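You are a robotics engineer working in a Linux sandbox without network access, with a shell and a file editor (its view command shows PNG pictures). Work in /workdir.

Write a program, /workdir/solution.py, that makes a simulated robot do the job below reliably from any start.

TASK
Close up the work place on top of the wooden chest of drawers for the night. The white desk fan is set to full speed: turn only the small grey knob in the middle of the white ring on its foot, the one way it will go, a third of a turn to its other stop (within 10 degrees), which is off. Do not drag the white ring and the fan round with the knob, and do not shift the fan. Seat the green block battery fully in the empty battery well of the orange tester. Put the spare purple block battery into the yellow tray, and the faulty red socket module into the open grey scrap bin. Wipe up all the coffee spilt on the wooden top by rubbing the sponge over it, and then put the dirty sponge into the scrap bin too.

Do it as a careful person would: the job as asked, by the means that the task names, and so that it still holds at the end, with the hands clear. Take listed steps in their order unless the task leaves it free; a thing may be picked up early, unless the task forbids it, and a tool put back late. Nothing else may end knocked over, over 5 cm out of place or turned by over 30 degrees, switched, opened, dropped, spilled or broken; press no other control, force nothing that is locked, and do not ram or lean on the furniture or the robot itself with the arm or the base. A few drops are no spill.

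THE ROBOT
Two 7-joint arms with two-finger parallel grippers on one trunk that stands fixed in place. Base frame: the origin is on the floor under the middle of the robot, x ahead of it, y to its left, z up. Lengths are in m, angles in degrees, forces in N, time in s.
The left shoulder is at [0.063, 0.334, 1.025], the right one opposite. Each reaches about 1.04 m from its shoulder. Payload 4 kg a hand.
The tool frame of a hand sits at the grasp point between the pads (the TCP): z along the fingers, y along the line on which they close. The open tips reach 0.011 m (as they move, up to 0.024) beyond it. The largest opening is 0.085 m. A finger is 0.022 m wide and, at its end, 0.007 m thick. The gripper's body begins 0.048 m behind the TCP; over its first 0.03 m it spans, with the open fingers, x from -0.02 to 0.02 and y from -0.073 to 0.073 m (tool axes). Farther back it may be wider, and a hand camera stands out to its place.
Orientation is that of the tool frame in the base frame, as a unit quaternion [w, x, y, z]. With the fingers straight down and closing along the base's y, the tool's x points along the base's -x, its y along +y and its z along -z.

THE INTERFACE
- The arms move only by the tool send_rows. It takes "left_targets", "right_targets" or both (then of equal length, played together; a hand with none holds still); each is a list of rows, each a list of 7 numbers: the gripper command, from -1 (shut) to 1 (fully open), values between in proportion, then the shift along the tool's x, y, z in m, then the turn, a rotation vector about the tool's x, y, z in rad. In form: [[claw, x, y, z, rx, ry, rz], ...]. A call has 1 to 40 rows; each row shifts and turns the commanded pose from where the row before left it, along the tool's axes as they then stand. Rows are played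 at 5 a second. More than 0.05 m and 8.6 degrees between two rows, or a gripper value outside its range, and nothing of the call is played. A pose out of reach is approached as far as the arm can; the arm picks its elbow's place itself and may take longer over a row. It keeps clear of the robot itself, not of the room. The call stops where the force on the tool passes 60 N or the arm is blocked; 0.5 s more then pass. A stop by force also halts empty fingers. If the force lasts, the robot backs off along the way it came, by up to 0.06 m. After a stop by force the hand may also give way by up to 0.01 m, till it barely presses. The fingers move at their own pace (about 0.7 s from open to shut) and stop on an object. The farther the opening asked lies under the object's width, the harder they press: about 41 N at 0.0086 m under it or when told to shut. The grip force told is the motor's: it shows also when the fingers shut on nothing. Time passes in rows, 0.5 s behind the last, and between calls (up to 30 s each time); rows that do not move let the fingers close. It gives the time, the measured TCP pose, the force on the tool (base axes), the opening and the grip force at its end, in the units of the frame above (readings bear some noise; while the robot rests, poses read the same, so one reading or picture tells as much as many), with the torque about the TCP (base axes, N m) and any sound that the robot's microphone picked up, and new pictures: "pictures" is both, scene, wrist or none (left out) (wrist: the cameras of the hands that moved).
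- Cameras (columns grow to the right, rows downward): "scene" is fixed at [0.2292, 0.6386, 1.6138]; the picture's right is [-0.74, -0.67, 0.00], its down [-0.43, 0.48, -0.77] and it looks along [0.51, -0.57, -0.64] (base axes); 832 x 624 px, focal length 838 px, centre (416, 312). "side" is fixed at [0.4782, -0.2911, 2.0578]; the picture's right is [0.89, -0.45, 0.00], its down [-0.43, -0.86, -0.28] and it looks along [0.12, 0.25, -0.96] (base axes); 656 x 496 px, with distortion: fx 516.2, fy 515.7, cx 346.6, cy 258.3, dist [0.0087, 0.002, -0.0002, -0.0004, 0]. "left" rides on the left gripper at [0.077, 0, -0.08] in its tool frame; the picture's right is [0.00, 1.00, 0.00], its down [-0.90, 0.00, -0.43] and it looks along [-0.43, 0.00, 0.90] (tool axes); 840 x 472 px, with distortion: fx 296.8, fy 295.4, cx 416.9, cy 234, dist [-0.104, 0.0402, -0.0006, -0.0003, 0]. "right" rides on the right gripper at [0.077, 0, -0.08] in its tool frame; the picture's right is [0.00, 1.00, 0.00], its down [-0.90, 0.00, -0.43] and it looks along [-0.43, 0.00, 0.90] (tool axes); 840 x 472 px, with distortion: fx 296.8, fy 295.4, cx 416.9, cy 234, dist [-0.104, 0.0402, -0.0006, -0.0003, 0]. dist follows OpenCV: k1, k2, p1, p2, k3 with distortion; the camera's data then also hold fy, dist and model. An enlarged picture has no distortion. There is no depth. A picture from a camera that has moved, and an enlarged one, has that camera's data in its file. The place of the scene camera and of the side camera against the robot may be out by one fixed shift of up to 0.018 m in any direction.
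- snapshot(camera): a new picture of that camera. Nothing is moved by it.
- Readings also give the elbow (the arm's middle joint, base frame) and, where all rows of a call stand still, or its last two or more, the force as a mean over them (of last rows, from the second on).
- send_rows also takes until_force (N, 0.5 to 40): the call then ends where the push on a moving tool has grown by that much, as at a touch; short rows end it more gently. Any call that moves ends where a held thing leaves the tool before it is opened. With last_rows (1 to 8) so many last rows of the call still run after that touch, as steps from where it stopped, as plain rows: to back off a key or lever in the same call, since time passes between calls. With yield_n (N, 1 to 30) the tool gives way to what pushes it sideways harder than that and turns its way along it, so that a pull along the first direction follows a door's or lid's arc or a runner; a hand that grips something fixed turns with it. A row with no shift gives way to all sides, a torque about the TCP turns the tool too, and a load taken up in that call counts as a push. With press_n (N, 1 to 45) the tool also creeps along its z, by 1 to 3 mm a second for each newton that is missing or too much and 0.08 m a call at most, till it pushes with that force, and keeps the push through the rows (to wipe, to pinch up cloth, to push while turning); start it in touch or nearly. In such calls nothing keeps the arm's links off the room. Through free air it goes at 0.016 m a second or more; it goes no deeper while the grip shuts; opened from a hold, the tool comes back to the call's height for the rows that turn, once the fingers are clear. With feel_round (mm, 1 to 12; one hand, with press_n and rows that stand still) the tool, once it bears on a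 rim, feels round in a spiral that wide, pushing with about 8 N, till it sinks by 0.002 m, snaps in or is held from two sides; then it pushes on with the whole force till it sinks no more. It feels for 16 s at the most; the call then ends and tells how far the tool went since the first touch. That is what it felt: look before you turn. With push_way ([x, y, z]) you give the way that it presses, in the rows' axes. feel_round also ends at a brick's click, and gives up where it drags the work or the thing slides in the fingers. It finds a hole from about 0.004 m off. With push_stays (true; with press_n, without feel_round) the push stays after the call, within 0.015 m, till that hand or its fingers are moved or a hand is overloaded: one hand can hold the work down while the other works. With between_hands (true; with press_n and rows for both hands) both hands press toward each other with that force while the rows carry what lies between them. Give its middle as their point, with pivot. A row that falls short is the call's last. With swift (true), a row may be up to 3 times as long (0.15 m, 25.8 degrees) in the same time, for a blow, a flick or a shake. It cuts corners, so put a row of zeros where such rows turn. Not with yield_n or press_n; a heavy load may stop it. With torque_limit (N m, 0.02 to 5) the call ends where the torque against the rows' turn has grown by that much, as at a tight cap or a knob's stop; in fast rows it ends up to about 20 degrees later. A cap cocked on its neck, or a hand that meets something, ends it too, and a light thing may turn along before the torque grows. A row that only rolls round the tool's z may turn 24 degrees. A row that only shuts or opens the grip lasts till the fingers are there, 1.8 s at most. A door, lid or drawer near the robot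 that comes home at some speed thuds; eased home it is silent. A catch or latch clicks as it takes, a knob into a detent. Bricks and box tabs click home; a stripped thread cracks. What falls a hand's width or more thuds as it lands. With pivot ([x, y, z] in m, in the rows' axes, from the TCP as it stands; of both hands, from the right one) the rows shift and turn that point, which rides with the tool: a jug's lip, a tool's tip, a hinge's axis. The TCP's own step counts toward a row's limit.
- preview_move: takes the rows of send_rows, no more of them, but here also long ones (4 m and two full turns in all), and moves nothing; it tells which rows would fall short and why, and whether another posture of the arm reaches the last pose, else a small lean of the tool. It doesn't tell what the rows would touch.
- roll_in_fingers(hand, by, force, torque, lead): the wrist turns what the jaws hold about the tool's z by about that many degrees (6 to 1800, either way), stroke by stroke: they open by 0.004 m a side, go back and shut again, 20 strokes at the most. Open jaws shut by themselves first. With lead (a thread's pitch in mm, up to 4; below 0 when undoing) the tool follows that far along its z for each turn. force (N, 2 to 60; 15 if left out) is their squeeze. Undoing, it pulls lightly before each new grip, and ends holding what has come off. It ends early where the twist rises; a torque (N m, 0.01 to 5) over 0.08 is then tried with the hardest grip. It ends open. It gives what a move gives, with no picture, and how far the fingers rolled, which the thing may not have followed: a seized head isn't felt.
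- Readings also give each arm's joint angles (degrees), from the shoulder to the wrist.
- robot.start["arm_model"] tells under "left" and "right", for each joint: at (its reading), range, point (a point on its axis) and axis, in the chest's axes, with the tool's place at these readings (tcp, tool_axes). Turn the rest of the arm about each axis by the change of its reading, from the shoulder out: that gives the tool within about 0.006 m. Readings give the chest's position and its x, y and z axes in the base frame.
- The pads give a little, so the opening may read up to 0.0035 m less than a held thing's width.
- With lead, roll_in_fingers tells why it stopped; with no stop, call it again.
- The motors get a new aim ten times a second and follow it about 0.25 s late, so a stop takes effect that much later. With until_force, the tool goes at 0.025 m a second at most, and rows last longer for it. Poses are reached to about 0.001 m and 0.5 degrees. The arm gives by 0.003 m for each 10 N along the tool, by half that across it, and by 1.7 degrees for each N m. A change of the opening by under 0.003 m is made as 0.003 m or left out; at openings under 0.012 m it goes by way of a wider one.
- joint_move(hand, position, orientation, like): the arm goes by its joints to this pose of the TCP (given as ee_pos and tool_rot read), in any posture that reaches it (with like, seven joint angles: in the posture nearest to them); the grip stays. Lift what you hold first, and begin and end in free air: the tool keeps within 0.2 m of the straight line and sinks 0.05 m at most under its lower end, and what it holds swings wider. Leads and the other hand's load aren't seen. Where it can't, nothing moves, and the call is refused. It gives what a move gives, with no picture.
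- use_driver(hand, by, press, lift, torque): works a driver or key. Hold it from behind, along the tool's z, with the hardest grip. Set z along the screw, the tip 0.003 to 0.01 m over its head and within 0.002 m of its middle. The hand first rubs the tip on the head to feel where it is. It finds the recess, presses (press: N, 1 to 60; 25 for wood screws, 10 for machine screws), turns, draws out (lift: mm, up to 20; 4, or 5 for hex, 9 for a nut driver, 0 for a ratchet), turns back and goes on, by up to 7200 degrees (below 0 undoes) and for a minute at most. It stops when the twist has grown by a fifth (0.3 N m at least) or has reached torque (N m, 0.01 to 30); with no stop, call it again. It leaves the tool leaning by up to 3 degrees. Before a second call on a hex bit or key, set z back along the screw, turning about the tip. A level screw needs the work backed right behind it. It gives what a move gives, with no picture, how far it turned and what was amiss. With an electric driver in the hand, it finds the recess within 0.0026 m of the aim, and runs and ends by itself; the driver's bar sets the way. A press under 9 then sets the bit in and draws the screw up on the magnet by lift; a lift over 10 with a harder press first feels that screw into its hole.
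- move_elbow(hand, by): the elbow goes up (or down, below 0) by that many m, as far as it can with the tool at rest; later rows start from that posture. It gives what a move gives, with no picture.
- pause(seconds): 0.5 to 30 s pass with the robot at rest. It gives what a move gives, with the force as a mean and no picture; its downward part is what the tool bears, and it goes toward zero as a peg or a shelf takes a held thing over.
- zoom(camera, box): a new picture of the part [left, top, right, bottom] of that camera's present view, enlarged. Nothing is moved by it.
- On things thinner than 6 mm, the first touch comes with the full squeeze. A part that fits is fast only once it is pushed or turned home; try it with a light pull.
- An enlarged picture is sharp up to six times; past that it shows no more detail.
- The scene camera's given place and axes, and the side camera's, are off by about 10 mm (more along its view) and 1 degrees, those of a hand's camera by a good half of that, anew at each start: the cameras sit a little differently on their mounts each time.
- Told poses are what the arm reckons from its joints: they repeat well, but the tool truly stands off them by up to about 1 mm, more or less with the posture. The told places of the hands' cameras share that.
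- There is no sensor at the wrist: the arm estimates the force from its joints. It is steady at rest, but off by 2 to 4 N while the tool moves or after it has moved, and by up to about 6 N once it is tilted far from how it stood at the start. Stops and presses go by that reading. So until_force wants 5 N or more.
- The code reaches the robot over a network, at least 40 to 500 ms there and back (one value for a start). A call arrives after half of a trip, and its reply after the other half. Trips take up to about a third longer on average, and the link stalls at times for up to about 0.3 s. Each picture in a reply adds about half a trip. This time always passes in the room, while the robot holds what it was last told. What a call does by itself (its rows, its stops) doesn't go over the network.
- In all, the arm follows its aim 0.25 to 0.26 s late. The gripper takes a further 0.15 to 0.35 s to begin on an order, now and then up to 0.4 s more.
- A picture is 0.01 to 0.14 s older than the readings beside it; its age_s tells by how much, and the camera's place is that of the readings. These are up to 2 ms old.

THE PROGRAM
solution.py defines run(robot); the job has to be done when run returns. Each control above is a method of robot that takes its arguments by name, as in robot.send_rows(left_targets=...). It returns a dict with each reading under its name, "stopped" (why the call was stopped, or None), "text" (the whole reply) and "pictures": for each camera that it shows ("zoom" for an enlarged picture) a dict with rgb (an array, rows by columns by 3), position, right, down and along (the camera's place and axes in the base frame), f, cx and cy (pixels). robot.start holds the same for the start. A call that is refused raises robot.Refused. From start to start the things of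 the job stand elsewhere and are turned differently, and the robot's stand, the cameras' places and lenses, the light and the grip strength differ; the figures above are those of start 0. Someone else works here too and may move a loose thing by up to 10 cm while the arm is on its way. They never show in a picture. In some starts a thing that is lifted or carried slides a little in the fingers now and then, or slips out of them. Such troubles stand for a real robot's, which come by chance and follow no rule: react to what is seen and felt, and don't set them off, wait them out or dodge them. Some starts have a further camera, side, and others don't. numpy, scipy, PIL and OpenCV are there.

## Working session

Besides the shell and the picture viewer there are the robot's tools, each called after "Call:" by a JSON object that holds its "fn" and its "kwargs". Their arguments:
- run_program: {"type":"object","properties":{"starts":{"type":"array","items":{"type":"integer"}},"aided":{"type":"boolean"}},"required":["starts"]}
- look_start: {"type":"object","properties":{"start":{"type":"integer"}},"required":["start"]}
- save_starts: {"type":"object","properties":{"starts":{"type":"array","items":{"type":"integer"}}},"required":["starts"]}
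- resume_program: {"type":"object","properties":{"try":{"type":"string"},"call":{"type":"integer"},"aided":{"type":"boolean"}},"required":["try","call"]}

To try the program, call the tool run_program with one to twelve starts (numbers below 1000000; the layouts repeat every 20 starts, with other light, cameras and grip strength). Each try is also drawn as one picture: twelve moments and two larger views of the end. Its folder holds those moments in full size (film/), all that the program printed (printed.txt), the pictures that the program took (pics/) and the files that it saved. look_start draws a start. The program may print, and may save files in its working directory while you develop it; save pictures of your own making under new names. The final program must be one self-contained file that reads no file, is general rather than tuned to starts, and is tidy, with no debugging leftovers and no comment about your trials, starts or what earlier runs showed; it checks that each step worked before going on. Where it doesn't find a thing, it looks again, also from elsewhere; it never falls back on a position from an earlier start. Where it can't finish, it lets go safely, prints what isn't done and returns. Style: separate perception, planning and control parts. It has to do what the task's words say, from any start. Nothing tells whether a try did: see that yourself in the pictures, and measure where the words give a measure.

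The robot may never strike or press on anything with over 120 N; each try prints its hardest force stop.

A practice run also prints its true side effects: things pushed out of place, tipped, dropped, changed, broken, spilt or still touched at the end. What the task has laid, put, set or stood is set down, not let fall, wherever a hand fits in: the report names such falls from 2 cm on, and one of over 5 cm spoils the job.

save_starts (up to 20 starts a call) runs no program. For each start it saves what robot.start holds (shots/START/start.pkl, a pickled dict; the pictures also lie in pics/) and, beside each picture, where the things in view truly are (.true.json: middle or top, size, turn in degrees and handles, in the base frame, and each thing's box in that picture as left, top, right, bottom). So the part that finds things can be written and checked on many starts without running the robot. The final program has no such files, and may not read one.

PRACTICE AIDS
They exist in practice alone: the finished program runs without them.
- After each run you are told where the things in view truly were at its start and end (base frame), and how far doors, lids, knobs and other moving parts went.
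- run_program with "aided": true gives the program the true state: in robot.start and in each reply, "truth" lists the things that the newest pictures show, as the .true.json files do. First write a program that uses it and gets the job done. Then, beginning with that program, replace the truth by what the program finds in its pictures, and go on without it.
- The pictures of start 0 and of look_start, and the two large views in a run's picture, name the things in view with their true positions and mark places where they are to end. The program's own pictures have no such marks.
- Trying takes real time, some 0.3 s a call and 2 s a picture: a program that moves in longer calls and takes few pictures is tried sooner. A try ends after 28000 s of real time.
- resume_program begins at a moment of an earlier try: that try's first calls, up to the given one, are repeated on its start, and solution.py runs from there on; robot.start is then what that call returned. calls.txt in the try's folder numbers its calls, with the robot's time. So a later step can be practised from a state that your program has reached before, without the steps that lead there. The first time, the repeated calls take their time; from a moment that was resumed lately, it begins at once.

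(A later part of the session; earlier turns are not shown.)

```bash
cd /workdir; cat src/e_job.py
```

```text
# ======================================================================================
# The job
# ======================================================================================

LOOKOUTS = {'left': [tool_pose((0.56, 0.12, 1.14), 180, 30), tool_pose((0.62, 0.12, 1.06), 80, 10),
                     tool_pose((0.76, 0.16, 1.14), 180, 42), tool_pose((0.66, 0.22, 1.06), 265, 22)],
            'right': [tool_pose((0.56, -0.12, 1.14), 180, 30), tool_pose((0.62, -0.02, 1.04), 100, 10),
                      tool_pose((0.66, -0.10, 1.04), 265, 20), tool_pose((0.53, -0.33, 1.02), 215, 20)]}
ATTEMPTS = 8
KNOB_TRAVEL = 120.0
DEGENERATE = (ValueError, IndexError, cv2.error)  # A picture or a plan with nothing in it to work on.


class Observer:
    """Moves the hand cameras about and keeps the scene up to date."""

    def __init__(self, robot):
        readings = dict(robot.start)
        self.arms = {side: Arm(robot, side, readings) for side in SIDES}
        self.scene, self.tumbled, self.stowed, self.last_seen = None, set(), set(), {}

    def parked(self, arm):
        return not differ(arm.aim, PARK[arm.side], 0.01, 5.0)

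    def park(self, arm):
        if self.parked(arm):
            return
        if self.scene:
            arm.travel(PARK[arm.side], self.scene)
        else:
            arm.follow([PARK[arm.side]])

    def use(self, side):
        """Parks the other arm and gives this one."""
        for arm in self.arms.values():
            if arm.side != side:
                self.park(arm)
        return self.arms[side]

    def survey(self):
        """Calibrates the hand cameras and finds everything on the top."""
        views = []
        for arm in self.arms.values():
            with suppress(arm.robot.Refused):
                if arm.aim[0, 3] < PARK[arm.side][0, 3]:
                    arm.unfold(PARK[arm.side])
            self.park(arm)
        for offset in ((0, 0, 0), (-0.02, 0.02, 0.0), (-0.02, 0.0, 0.02)):
            views = views[-8:]
            for side, lookouts in LOOKOUTS.items():
                arm = self.use(side)
                for lookout in lookouts:
                    arm.follow([shifted(lookout, offset)])
                    views.append(arm.look())
            scene = Scene(find_table(views, calibrate(views)))
            scene.fan = find_fan(views, scene.table)
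            for kind in CONTAINERS + LOOSE:
                pose = locate(kind, views, scene.table, scene.poses)
                say('survey', kind.name, pose is not None and versus(kind, pose))
                if pose is not None:
                    scene.poses[kind] = pose
            if scene.fan is not None and BIN in scene.poses:
                scene.clutter = find_clutter(views, scene.table, scene.hulls())
                scene.coffee = spill(find_coffee(views, scene.table, scene.hulls()))
                if TRAY in scene.poses:
                    scene.tray_contents = find_tray_contents(views, scene.poses[TRAY])
                self.scene = scene
                return
        raise Trouble('the fan and the scrap bin were not both found')

    def look_at(self, points, earlier=()):
        """A view of some points from a new place, by the laden hand or else the better placed one."""
        options = []
        for arm in [arm for arm in self.arms.values() if arm.load] or self.arms.values():
            beyond = self.scene.table.low[0] + 0.04 if arm.load else -np.inf
            option = vantage(arm.side, points, self.scene, arm.aim, arm.spheres(), arm.lens.past(arm.hidden()),
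                             [view.eye for view in earlier], beyond)
            if option:
                options.append((option[0] + 0.006 * self.parked(arm), arm.side, option[1]))
        if not options:
            return None
        _, side, pose = min(options, key=lambda option: option[0])
        arm = self.use(side)
        arm.travel(pose, self.scene)
        return arm.look()

    def explore(self, points):
        """Views that together show some points of the top, as far as they lie open."""
        scene, views = self.scene, []
        points = points[clearance(frame(points), np.array([[0, 0, 0.01, 0.008]]), scene.solids(['table'])) > 0]
        while len(points) and len(views) < 4:
            view = self.look_at(points, views)
            if view is None:
                break
            views.append(view)
            unseen = points[~view.without(scene.hulls()).shows(points)]
            say('explore', len(points), len(unseen))
            if len(unseen) == len(points):
                break
            points = unseen
        return views

    def find(self, kind, views):
        scene = self.scene
        views = [view.without([hull_of(*box) for box in scene.clutter]) for view in views]
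        return locate(kind, views, scene.table, scene.others(kind), kind in self.tumbled)

    def search(self, kind):
        """Looks for a thing from several sides around where it was last, and then all over the top."""
        scene, table = self.scene, self.scene.table
        if kind in scene.poses:
            self.last_seen[kind] = scene.poses[kind][:3, 3] if kind is BIN else scene.poses.pop(kind)[:3, 3]
        places, views = ([self.last_seen[kind]] * 3 if kind in self.last_seen else []) + table.sections(), []
        sightings = 0
        while places and len(views) < 14:
            view = self.look_at(table.around(places.pop(0), 0.1, kind.size[2]), views)
            if view is None:
                continue
            views.append(view)
            pose = self.find(kind, views)
            say('search', kind.name, len(views), pose is not None and versus(kind, pose))
            sightings = 0 if pose is None else sightings + 1
            if sightings > 2 or sightings and len(closest(views, pose[:3, 3], 2)) == 2:
                scene.poses[kind] = pose
                if kind is TRAY and PURPLE in scene.poses:
                    scene.tray_contents = find_tray_contents(views, pose)
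                return pose
            if pose is not None:
                places.insert(0, pose[:3, 3])
        raise Trouble(f'the {kind.name} was not found')

    def need(self, kind):
        """The pose of a thing, which is looked for if it is not known."""
        return self.scene.poses[kind] if kind in self.scene.poses else self.search(kind)

    def update(self, kind, view):
        """Finds a thing anew in a view that should show it; tells whether it does."""
        scene = self.scene
        pose = relocate(kind, [view], scene.table, scene.others(kind), scene.poses[kind])
        say('seen', kind.name, pose is not None and versus(kind, pose))
        if pose is not None:
            scene.poses[kind] = pose
        return pose is not None

    def notice_changes(self, view, busy_with=None):
        """Notes other small things that a view shows at a new place on the top; tells whether there are any."""
        scene, changed = self.scene, False
        view = view.without([hull_of(scene.poses[kind], kind.size) for kind in (TESTER, TRAY) if kind in scene.poses])
        for kind in [kind for kind in LOOSE if kind in scene.poses and kind not in (*self.stowed, busy_with)]:
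            pose = self.find(kind, [view])
            if (pose is not None and 0.02 < length((pose - scene.poses[kind])[:2, 3]) < 0.15
                    and length(pose[:3, 3] - view.tool[:3, 3]) < 0.2
                    and view.shows(hull_of(pose, kind.size)).mean() > 0.7):
                say('NOTICED', kind.name, delta(pose, scene.poses[kind]), versus(kind, pose))
                scene.poses[kind], changed = pose, True
        return changed

    def look_again(self):
        """Finds anew everything that may have been moved."""
        for kind in [kind for kind in self.scene.poses if kind not in (BIN, *self.stowed)]:
            with suppress(Trouble):
                self.search(kind)

    def glance(self):
        """A view by the hand that is at work, from where it stands."""
        return min(self.arms.values(), key=self.parked).look()

    def seen_in_bin(self, kind):
        container, views = self.scene.poses[BIN], [self.glance()]
        floor = carry(container, level_grid(-0.045, 0.035, ((-0.035, 0.036), (-0.07, 0.071))).reshape(-1, 3))
        while not lies_in_bin(kind, views[-1], container):
            views.append(self.look_at(floor, views) if len(views) < 3 else None)
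            if views[-1] is None:
                return False
        return True


class Handler(Observer):
    """Takes things and lays them down, checking each move."""

    def __init__(self, robot):
        super().__init__(robot)
        self.rested, self.close_up = None, None

    def holder(self, kind):
        return next((arm for arm in self.arms.values() if arm.load is kind), None)

    def take(self, goal, regrasp_cost):
        """Picks a thing up for a goal; gives the arm and the transfer."""
        kind, scene, strict = goal.kind, self.scene, True
        for _ in range(ATTEMPTS):
            pose = self.need(kind)
            transfer = plan_transfer(goal, pose, scene, regrasp_cost)
            say('plan', kind.name, describe(transfer))
            if transfer is None and self.draw_out(kind):
                continue
            if transfer is None:
                self.look_again()
                raise Trouble(f'no way was found to take the {kind.name}')
            arm, grasp = self.use(transfer.grasp.side), transfer.grasp
            if (self.approach(arm, kind, grasp, strict)
                    and self.pick(arm, kind, grasp.made(arm.pose, scene.poses[kind]))):
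                return arm, transfer
            say('MISSED', kind.name, arm.opening)
            arm.set_opening(grasp.width + grasp.room)
            arm.withdraw(scene.table)
            if not self.update(kind, arm.look()):
                self.search(kind)
            stayed = not moved(scene.poses[kind], pose, 0.006, 8.0)
            if stayed and not strict:
                scene.shunned.append(grasp.tool(pose))
            strict = not stayed
        raise Trouble(f'the {kind.name} could not be taken')

    def draw_out(self, kind):
        """Slides a thing that cannot be gripped where it lies into the open; tells whether there is a way to."""
        scene, planned = self.scene, self.scene.poses[kind]
        drag = plan_drag(kind, planned, scene)
        say('DRAG', drag and (drag[0], drag[1][:3, 2], drag[1][:3, 3], drag[2][:3, 3]), versus(kind, planned))
        if drag is None:
            return False
        side, start, end = drag
        arm = self.use(side)
        arm.withdraw(scene.table)
        arm.set_opening(0.0)
        arm.travel(shifted(start, DRAG_RISE * Z), scene)
        if arm.feel(shifted(start, -0.012 * Z), DRAG_PUSH):
            arm.drag((end - start)[:3, 3])
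        arm.settle(shifted(arm.pose, DRAG_RISE * Z), 0.003)
        arm.withdraw(scene.table)
        self.tumbled.add(kind)
        if not moved(self.search(kind), planned, 0.01, 20.0):
            scene.shunned.append(start)
        return True

    def approach(self, arm, kind, grasp, strict):
        """Brings the open fingers round a thing, looking on the way; fails if it has been moved.

        If strict, it also fails where a picture does not show the thing well.
        """
        scene, planned = self.scene, self.scene.poses[kind]

        def still_there(view):
            return (self.update(kind, view) or not strict) and not differ(scene.poses[kind], planned, 0.006, 8.0)

        arm.asked = min(grasp.width + grasp.room, FULL_OPENING)
        arm.travel(within_reach(arm.side, backed(grasp.tool(planned), HOVER)), scene)
        view = arm.look()
        if not still_there(view) or strict and self.notice_changes(view, kind):
            return False
        arm.move(backed(grasp.tool(scene.poses[kind]), 0.03))
        if not still_there(arm.look()) or arm.feel(grasp.tool(scene.poses[kind])):
            return False
        return still_there(arm.look()) and not differ(arm.pose, grasp.tool(scene.poses[kind]), 0.004, 6.0)

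    def pick(self, arm, kind, grasp):
        """Closes the fingers and lifts what is between them; tells whether it is the thing."""
        if not arm.close_on(kind, grasp):
            return False
        self.rested = self.scene.poses.pop(kind)
        self.last_seen[kind] = self.rested[:3, 3]
        if kind is GREEN:
            self.close_up = self.look_at_load(arm), grasp.held
        arm.move(shifted(arm.aim, 0.012 * Z), 0.006)
        arm.move(lift_off(arm.side, arm.aim, arm.spheres(), self.scene.solids()), 0.01)
        return True

    def check_hold(self, arm):
        """Notes how far the green battery has slid in the fingers."""
        arm.grasp = replace(arm.grasp, held=find_held(GREEN, *self.close_up, self.look_at_load(arm)))
        say('held', true_held(arm))

    @staticmethod
    def look_at_load(arm):
        return arm.zoom(arm.look(), hull_of(arm.pose @ arm.grasp.held, arm.load.size))

    def fetch(self, goal):
        """Gets a thing into a hand so that it suits its goal; gives the arm and the transfer."""
        regrasp_cost = REGRASP_COST
        for _ in range(5):
            arm = self.holder(goal.kind)
            if arm:
                transfer = plan_transfer(goal, self.rested, self.scene, regrasp_cost, arm.grasp)
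                transfer = transfer or plan_set_down(goal.kind, self.rested, self.scene, arm.grasp)
                say('plan on', describe(transfer))
            else:
                arm, transfer = self.take(goal, regrasp_cost)
            if transfer.goal is goal:
                return arm, transfer
            self.deliver(arm, transfer)
            if not arm.load:
                regrasp_cost += REGRASP_COST
        self.look_again()
        raise Trouble(f'no suitable grip on the {goal.kind.name} was found')

    def line_up(self, arm, transfer):
        """Looks at the goal from above; gives the transfer as it then fits, or None."""
        scene, goal = self.scene, transfer.goal
        arm.travel(within_reach(arm.side, backed(transfer.release.entry, goal.stand_off)), scene)
        view = arm.look()
        changed = self.notice_changes(view)
        if goal.container is None:
            return None if changed else transfer
        planned = scene.poses[goal.container]
        if not self.update(goal.container, view):
            if moved(self.search(goal.container), planned, 0.012, 6.0):
                return None
        elif goal.container is TESTER:
            top = hull_of(scene.poses[TESTER], TESTER.size)[1::2]
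            scene.poses[TESTER] = sharpen(TESTER, scene.poses[TESTER], [arm.zoom(view, top)])
            say('zoomed', versus(TESTER, scene.poses[TESTER]))
        if goal.container is TESTER:
            self.check_hold(arm)
        elif not changed and not moved(scene.poses[goal.container], planned, 0.004, 2.0):
            return transfer
        return next(iter(transfers(goal, [arm.grasp], self.rested, scene)), None)

    def deliver(self, arm, transfer):
        """Sets the thing in the hand down as planned, or keeps it if the way is not free."""
        transfer = self.line_up(arm, transfer)
        if transfer is None:
            return
        scene, goal, release = self.scene, transfer.goal, transfer.release
        arm.travel(release.entry, scene)
        if goal.container is TESTER:
            arrived = self.enter_well(arm, transfer.place)
        else:
            arm.feel(release.pose)
            arrived = arm.pose[2, 3] - release.pose[2, 3] < goal.leeway(release)
        say('release', arrived, delta(arm.pose, release.pose), 'fall', round(release.fall * 1000), true_low(goal.kind))
        if arrived:
            arm.let_go(goal.room)
            scene.poses[goal.kind] = settled(goal.kind, transfer.place)
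            if goal.kind is SPONGE:
                self.leave_sponge(arm, release.entry, transfer.place[:3, 3] + (0.016 - release.fall) * Z)
        else:
            scene.shunned.append(release.pose)
        arm.move(release.entry, 0.015)
        say('after', true_low(goal.kind))

    @staticmethod
    def leave_sponge(arm, entry, resting):
        """Rises from the sponge; if it hangs on a fingertip, the other finger strips it off low down."""
        def comes_along(end):
            arm.move(shifted(end, -0.015 * way), 0.015)
            before = arm.look()
            arm.move(end, 0.015)
            return sponge_rides_along(before, arm.look(before.gains), resting)

        way = (entry - arm.pose)[:3, 3] / (entry - arm.pose)[2, 3]
        perch, opening = shifted(arm.pose, 0.033 * way), arm.asked
        for _ in range(ATTEMPTS):
            if not comes_along(perch) and not comes_along(entry):
                return
            say('CLINGS', true_low(SPONGE))
            arm.move(perch, 0.015)
            arm.set_opening(0.0)
            arm.set_opening(opening)
        raise Trouble('the sponge clings to a finger')

    def enter_well(self, arm, place):
        """Brings the battery into the mouth of the well; tells whether both its ends are in."""
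        tester = self.scene.poses[TESTER]
        for sideways in (0.0, 0.002, -0.002, 0.0035, -0.0035):
            above, *way = way_into_well(tester @ WELL, place, sideways) @ inverse(arm.grasp.held)
            arm.feel(above)
            arm.settle(above, 0.0005)
            for pose in way:
                if arm.feel(pose):
                    break
            self.check_hold(arm)
            underside = np.sort(hull_of(arm.pose @ arm.grasp.held, GREEN.size)[:, 2])[:4]
            say('well', sideways, delta(arm.pose, way[-1]), (underside - tester[2, 3] - TESTER.size[2] / 2) * 1000)
            if underside.max() < tester[2, 3] + TESTER.size[2] / 2 - 0.002:
                self.scene.poses[TESTER] = shifted(tester, (WELL_PUSH - 0.0015) * (tester @ WELL)[:3, 0])
                return True
            arm.move(shifted(arm.aim, 0.016 * Z), 0.006)
        return False

    def lost(self, kind):
        """Gets the hand clear after a slip and notes where to look for the thing."""
        for arm in self.arms.values():
            if not self.parked(arm):
                self.last_seen[kind] = (arm.pose @ arm.grasp.held)[:3, 3]
                arm.let_go(RELEASE_ROOM)
                arm.withdraw(self.scene.table)
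        self.tumbled.add(kind)

    def bring(self, goal, arrived):
        """Brings a thing to its goal, and again until arrived(kind) finds it there."""
        for _ in range(ATTEMPTS):
            try:
                self.need(goal.container)
                if not self.holder(goal.kind) and arrived(goal.kind):
                    self.stowed.add(goal.kind)
                    return
                self.deliver(*self.fetch(goal))
            except Slipped:
                say('SLIP', goal.kind.name, true_low(goal.kind))
                self.lost(goal.kind)
        raise Trouble(f'the {goal.kind.name} did not get into the {goal.container.name}')

    def regroup(self):
        """Frees the hands from what they touch, so that a step can be begun anew."""
        for arm in self.arms.values():
            if arm.gripping and not arm.load:
                arm.set_opening(arm.opening + 0.02)
            if self.scene:
                arm.withdraw(self.scene.table)

    def free_hands(self):
        """Lays whatever is still held on a free spot of the top."""
        for arm in self.arms.values():
            for _ in range(3):
                if arm.load:
                    self.deliver(arm, plan_set_down(arm.load, self.rested, self.scene, arm.grasp))

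    def stand_clear(self):
        for arm in self.arms.values():
            self.park(arm)


class Job(Handler):
    """The steps of the task."""

    def __init__(self, robot):
        super().__init__(robot)
        self.full_speed = None

    # ---- The fan ----

    def switch_fan_off(self):
        scene = self.scene
        arm = self.use('right' if scene.fan[1, 3] < 0 else 'left')
        centre = scene.fan[:3, 3] + KNOB_HEIGHT * Z
        azimuth = heading(centre - SHOULDER[arm.side])
        gate = tool_pose(centre - 0.16 * direction(azimuth) + 0.137 * Z, azimuth + 180, 25, azimuth)
        if length(arm.aim[:3, 3] - centre) > 0.12:
            arm.travel(gate, scene)
            arm.follow([at_knob(centre, azimuth, 0.08)])
        for attempt in range(ATTEMPTS):
            arm.sweep(round_knob(arm.aim, centre, azimuth + (0, -12, 12)[attempt % 3] * (attempt > 1), 0.08))
            arm.set_opening(FULL_OPENING)
            view = arm.zoom(arm.look(), centre + circle(0.03, 0.0))
            knob = fit_knob([view], centre)
            if knob is None:
                continue
            centre, fin = knob, fin_heading(view, knob)
            if self.full_speed is None:
                self.full_speed = fin
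                error = wrap(fin + KNOB_TRAVEL - heading(scene.fan[:, 0]), 180.0)
                scene.fan = turned(frame(centre - KNOB_HEIGHT * Z, scene.fan[:3, :3]), np.clip(error, -15, 15))
            left = KNOB_TRAVEL / 2 - wrap(fin - self.full_speed - KNOB_TRAVEL / 2, 180.0)
            say('knob', centre, fin, left, heading(scene.fan[:, 0]))
            if left < 6.0:
                arm.raise_elbow(0.02)
                arm.follow([gate])
                return
            strokes = int(np.ceil(left / 65.0))
            for _ in range(strokes):
                self.turn_knob(arm, centre, (left - 3.0) / strokes)
        raise Trouble('the knob was not seen at its other stop')

    def turn_knob(self, arm, centre, angle):
        """Grips the knob from the side, above the white ring, and swings round its axis."""
        first = heading(self.scene.fan[:, 0]) - 30.0
        arm.set_opening(2 * KNOB_RADIUS + 0.023)
        arm.sweep(round_knob(arm.aim, centre, first, 0.05))
        arm.move(at_knob(centre, first), 0.01)
        arm.set_opening(2 * KNOB_RADIUS - 0.0025)
        if arm.gripping and abs(arm.opening - 2 * KNOB_RADIUS) < 0.005:
            arm.play(round_knob(arm.aim, centre, first + angle))
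        arm.set_opening(2 * KNOB_RADIUS + 0.023)
        arm.move(backed(arm.aim, 0.05))

    # ---- The batteries and the module ----

    def seat_battery(self):
        self.bring(IntoWell(GREEN), self.seated)

    def seated(self, kind):
        """Presses on both ends of the battery; takes it out again if it stands proud."""
        scene = self.scene
        well = scene.poses[TESTER] @ WELL
        if length((self.need(kind) - well)[:2, 3]) > 0.012:
            return False
        side, touches = plan_touches(carry(well, [(x, 0, kind.size[2] / 2) for x in (-0.016, 0.016)]), scene)
        arm = self.use(side)
        arm.withdraw(scene.table)
        arm.set_opening(0.0)
        heights = np.array([self.probe(arm, touch) for touch in touches])
        say('probe', heights * 1000, true_low(GREEN))
        arm.withdraw(scene.table)
        arm.set_opening(FULL_OPENING)
        scene.poses[kind] = well
        if np.abs(heights).max() < 0.003 and np.ptp(heights) < 0.002:
            return True
        if heights.max() < 0 or not self.pull_out(kind, well, heights):
            self.tumbled.add(kind)
            self.search(kind)
        return False

    def probe(self, arm, touch):
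        """Presses down with the fingertips; gives how much too high they stop."""
        above = shifted(touch, 0.022 * Z)
        arm.travel(above, self.scene)
        arm.feel(shifted(touch, -0.008 * Z))
        height = arm.pose[2, 3] - touch[2, 3]
        arm.move(above, 0.008)
        return height

    def pull_out(self, kind, well, heights):
        """Takes a battery that sticks askew in the well by its raised end, and lays it down."""
        slope = np.degrees(np.arctan2(heights[0] - heights[1], 0.032))
        end = well @ frame((-0.01 * np.sign(slope), 0.0, 0.008))
        grasps = [replace(grasp, room=0.009) for grasp in IntoWell(kind).grasps(end)]
        for grasp in ways_to_take(kind, end, grasps, replace(self.scene, poses=self.scene.others(TESTER)))[:1]:
            arm = self.use(grasp.side)
            arm.set_opening(grasp.width + grasp.room)
            arm.travel(shifted(grasp.tool(end), 0.025 * Z), self.scene)
            arm.feel(shifted(grasp.tool(end), -0.0015 * Z))
            askew = well @ frame(heights.mean() * Z, spin(Y, slope))
            if self.pick(arm, kind, replace(grasp, held=inverse(arm.pose) @ askew)):
                self.free_hands()
                return True
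            arm.set_opening(grasp.width + grasp.room)
            arm.withdraw(self.scene.table)
        return False

    def store_spare(self):
        self.bring(IntoTray(PURPLE), self.in_tray)

    def in_tray(self, kind):
        tray = self.scene.poses[TRAY]
        if within(tray, TRAY.size, self.need(kind)[None, :3, 3])[0] and not self.update(kind, self.glance()):
            self.search(kind)
        return within(tray, TRAY.size, hull_of(self.scene.poses[kind], kind.size)).all()

    def scrap_module(self):
        self.bring(IntoBin(MODULE), self.in_bin)

    def in_bin(self, kind):
        def over_bin(place, margin=0.0):
            return within(poses[BIN], BIN.size, place[None], margin)[0]

        poses = self.scene.poses
        if kind in poses and over_bin(poses[kind][:3, 3]):
            self.last_seen[kind] = poses.pop(kind)[:3, 3]
        if kind not in poses and over_bin(self.last_seen.get(kind, poses[BIN][:3, 3]), 0.1) and self.seen_in_bin(kind):
            return True
        return over_bin(self.need(kind)[:3, 3])

    # ---- The coffee ----

    def wipe_up_coffee(self):
        scene, table = self.scene, self.scene.table
        for section in table.sections():
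            if not len(scene.coffee):
                scene.coffee = spill(find_coffee(self.explore(table.around(section, 0.1)), table, scene.hulls()))
        if not len(scene.coffee):
            raise Trouble('no coffee was found')
        area = table.near(scene.coffee, 0.04)
        for _ in range(ATTEMPTS):
            try:
                self.rub(self.holder(SPONGE) or self.fetch(ForWiping(SPONGE))[0])
                views = self.explore(area)
            except Slipped:
                say('SLIP', 'sponge', true_low(SPONGE))
                self.lost(SPONGE)
                continue
            if not views:
                raise Trouble('the wiped place could not be looked at')
            wet = [patch for patch in find_coffee(views, table, scene.hulls())
                   if length(area - patch.mean(axis=0)).min() < 0.015]
            say('coffee left', [(len(patch), patch.mean(axis=0).round(3)) for patch in wet])
            scene.coffee = np.vstack([np.zeros((0, 3))] + wet)
            if not wet:
                return
        raise Trouble('some coffee is left')

    def rub(self, arm):
        """Rubs the sponge to and fro over the coffee and over a margin, where a film may be too thin to see."""
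        scene = self.scene
        wet = np.vstack([scene.coffee[::4], scene.table.near(scene.coffee, 0.025)])
        strokes = plan_strokes(arm.side, arm.grasp, self.rested, wet, scene)[0]
        say('strokes', len(strokes))
        if not strokes:
            self.free_hands()
        for start, end in strokes:
            arm.travel(shifted(start, 0.025 * Z), scene)
            arm.feel(shifted(start, -0.004 * Z), 12.0)
            say('press', round(1000 * (arm.pose[2, 3] - start[2, 3]), 1), arm.readings[arm.side + '_wrist_force'])
            start, end = (shifted(pose, (arm.aim[2, 3] - pose[2, 3]) * Z) for pose in (start, end))
            for pose in (end, start) * 2:
                arm.move(pose, 0.015)
            arm.move(shifted(start, 0.03 * Z))

    def scrap_sponge(self):
        self.bring(IntoBin(SPONGE), self.in_bin)


def carry_out(robot, job, step):
    """Tries a step up to three times; gives what went wrong, or None."""
    fault = None
    for _ in range(3):
        try:
            if fault:
                job.regroup()
            step()
            return None
        except (Trouble, robot.Refused, *DEGENERATE) as trouble:
            say('TROUBLE', trouble)
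            fault = trouble
    return fault


def run(robot):
    job = Job(robot)
    steps = {'switch the fan off': job.switch_fan_off,
             'seat the green battery in the tester': job.seat_battery,
             'put the purple battery into the tray': job.store_spare,
             'put the red module into the scrap bin': job.scrap_module,
             'wipe up the coffee': job.wipe_up_coffee,
             'put the sponge into the scrap bin': job.scrap_sponge}
    blind = carry_out(robot, job, job.survey)
    for name, step in steps.items():
        say('=====', name)
        fault = blind or carry_out(robot, job, step)
        if fault:
            print(f'Not done: {name} ({fault}).')
            carry_out(robot, job, job.regroup)
            carry_out(robot, job, job.free_hands)
    fault = carry_out(robot, job, job.stand_clear)
    if fault:
        print(f'Not done: take the hands away ({fault}).')
```

```bash
cd /workdir; cat dev/v.py; ls runs/046_start122/ runs/046_start122/pics | head -30; sed -n '/DRAG/,/search purple battery 2/p' runs/046_start122/log.txt | cut -c1-220 | head -40; grep -l -E "DRAG|TROUBLE" runs/046_*/log.txt
```

```text
from data import *
ims=[]
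for a in sys.argv[2:]:
    tag,ns=a.split(':'); T=Try(tag)
    for n in ns.split(','):
        v=T.view(int(n)); im=v.rgb.copy()
        for k,p in (v.e['poses'] or {}).items(): draw(v,S.carry(p,KIND[k].outline),im=im) if (S.carry(S.inverse(v.camera),S.carry(p,KIND[k].outline))[:,2]>0.03).all() else 0
        if v.e['load']: draw(v,S.carry(v.tool@v.e['held'],KIND[v.e['load']].outline),(0,255,255),im)
        ims.append(im)
sheet(ims,'/workdir/view/m.png',int(sys.argv[1]),1680//int(sys.argv[1]))
runs/046_start122/:
calls.txt
film
film.png
log.pkl
log.txt
pics
printed.txt
solution.py

runs/046_start122/pics:
000_left.json
000_left.png
000_right.json
000_right.png
000_scene.json
000_scene.png
000_side.json
000_side.png
007_left.json
007_left.png
011_left.json
011_left.png
015_left.json
015_left.png
018_left.json
018_left.png
025_right.json
025_right.png
028_right.json
[205|131] DRAG ('left', array([ 0.6338, -0.1072, -0.766 ]), array([ 0.8594, -0.0347,  0.8866]), array([0.7828, 0.0296, 0.8866])) ('err', array([-3.4, -0.4, -2.4]), -1.0, 'tilt', 165)
[211|133]    . send r 11 [ 0.4899 -0.3996  1.11  ] [-11  17  -2  75   1  88   9] [-0.8, 1.2, 0.5] 0.0367 0.1 
[213|134]    . send l 1 [0.4895 0.4198 1.1108] [-13  17  -2  74   1  89  12] [1.2, 0.8, -2.0] 0.0 17.8 
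[221|136]    . send l 33 [ 0.859  -0.0343  0.9015] [ 22  67 -25  36  48  46  96] [0.6, 0.6, 1.0] 0.0 18.2 
[223|137]    . send l 7 [ 0.8586 -0.0341  0.8861] [ 22  67 -24  38  48  44  94] [1.9, -1.9, 1.5] 0.0 17.5 STOP stopped in row 7 (left hand): the force on the tool changed by as much as was asked; the commanded pose now l
[228|138]    . send l 21 [0.7853 0.028  0.8759] [ 20  53 -14  72  56  25  75] [3.0, -4.1, 5.9] 0.0 17.8 
[230|139]    . send l 1 [0.7829 0.0297 0.8848] [ 19  52 -16  71  54  28  78] [-0.4, 0.3, 1.8] 0.0 17.7 
[231|140]    . send l 1 [0.7853 0.0282 0.8916] [ 19  52 -16  71  55  27  77] [0.3, 0.1, 0.3] 0.0 18.0 
[232|141]    . send l 3 [0.7562 0.0334 0.9247] [ 19  46 -16  77  54  28  76] [1.5, -1.4, -1.0] 0.0 17.8 
[236|143]    . send l 10 [0.8035 0.0139 1.0786] [ 13  47 -27  46  26  51  60] [-0.8, -0.4, -0.8] 0.0 18.0 
[236|144] search purple battery 1 ('err', array([-0.1,  1.2, -1.4]), -0.9, 'tilt', 180)
[239|146]    . send l 7 [0.7183 0.0455 1.0292] [  6  36 -31  78  36  32  80] [1.4, -2.0, 1.8] 0.0 17.8 
[241|147]    . move l 0 [0.7184 0.0454 1.0288] [  9  35 -24  78  28  31  85] [1.9, -1.4, 2.7] 0.0 17.9 
[241|148] search purple battery 2 False
runs/046_start122/log.txt
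```

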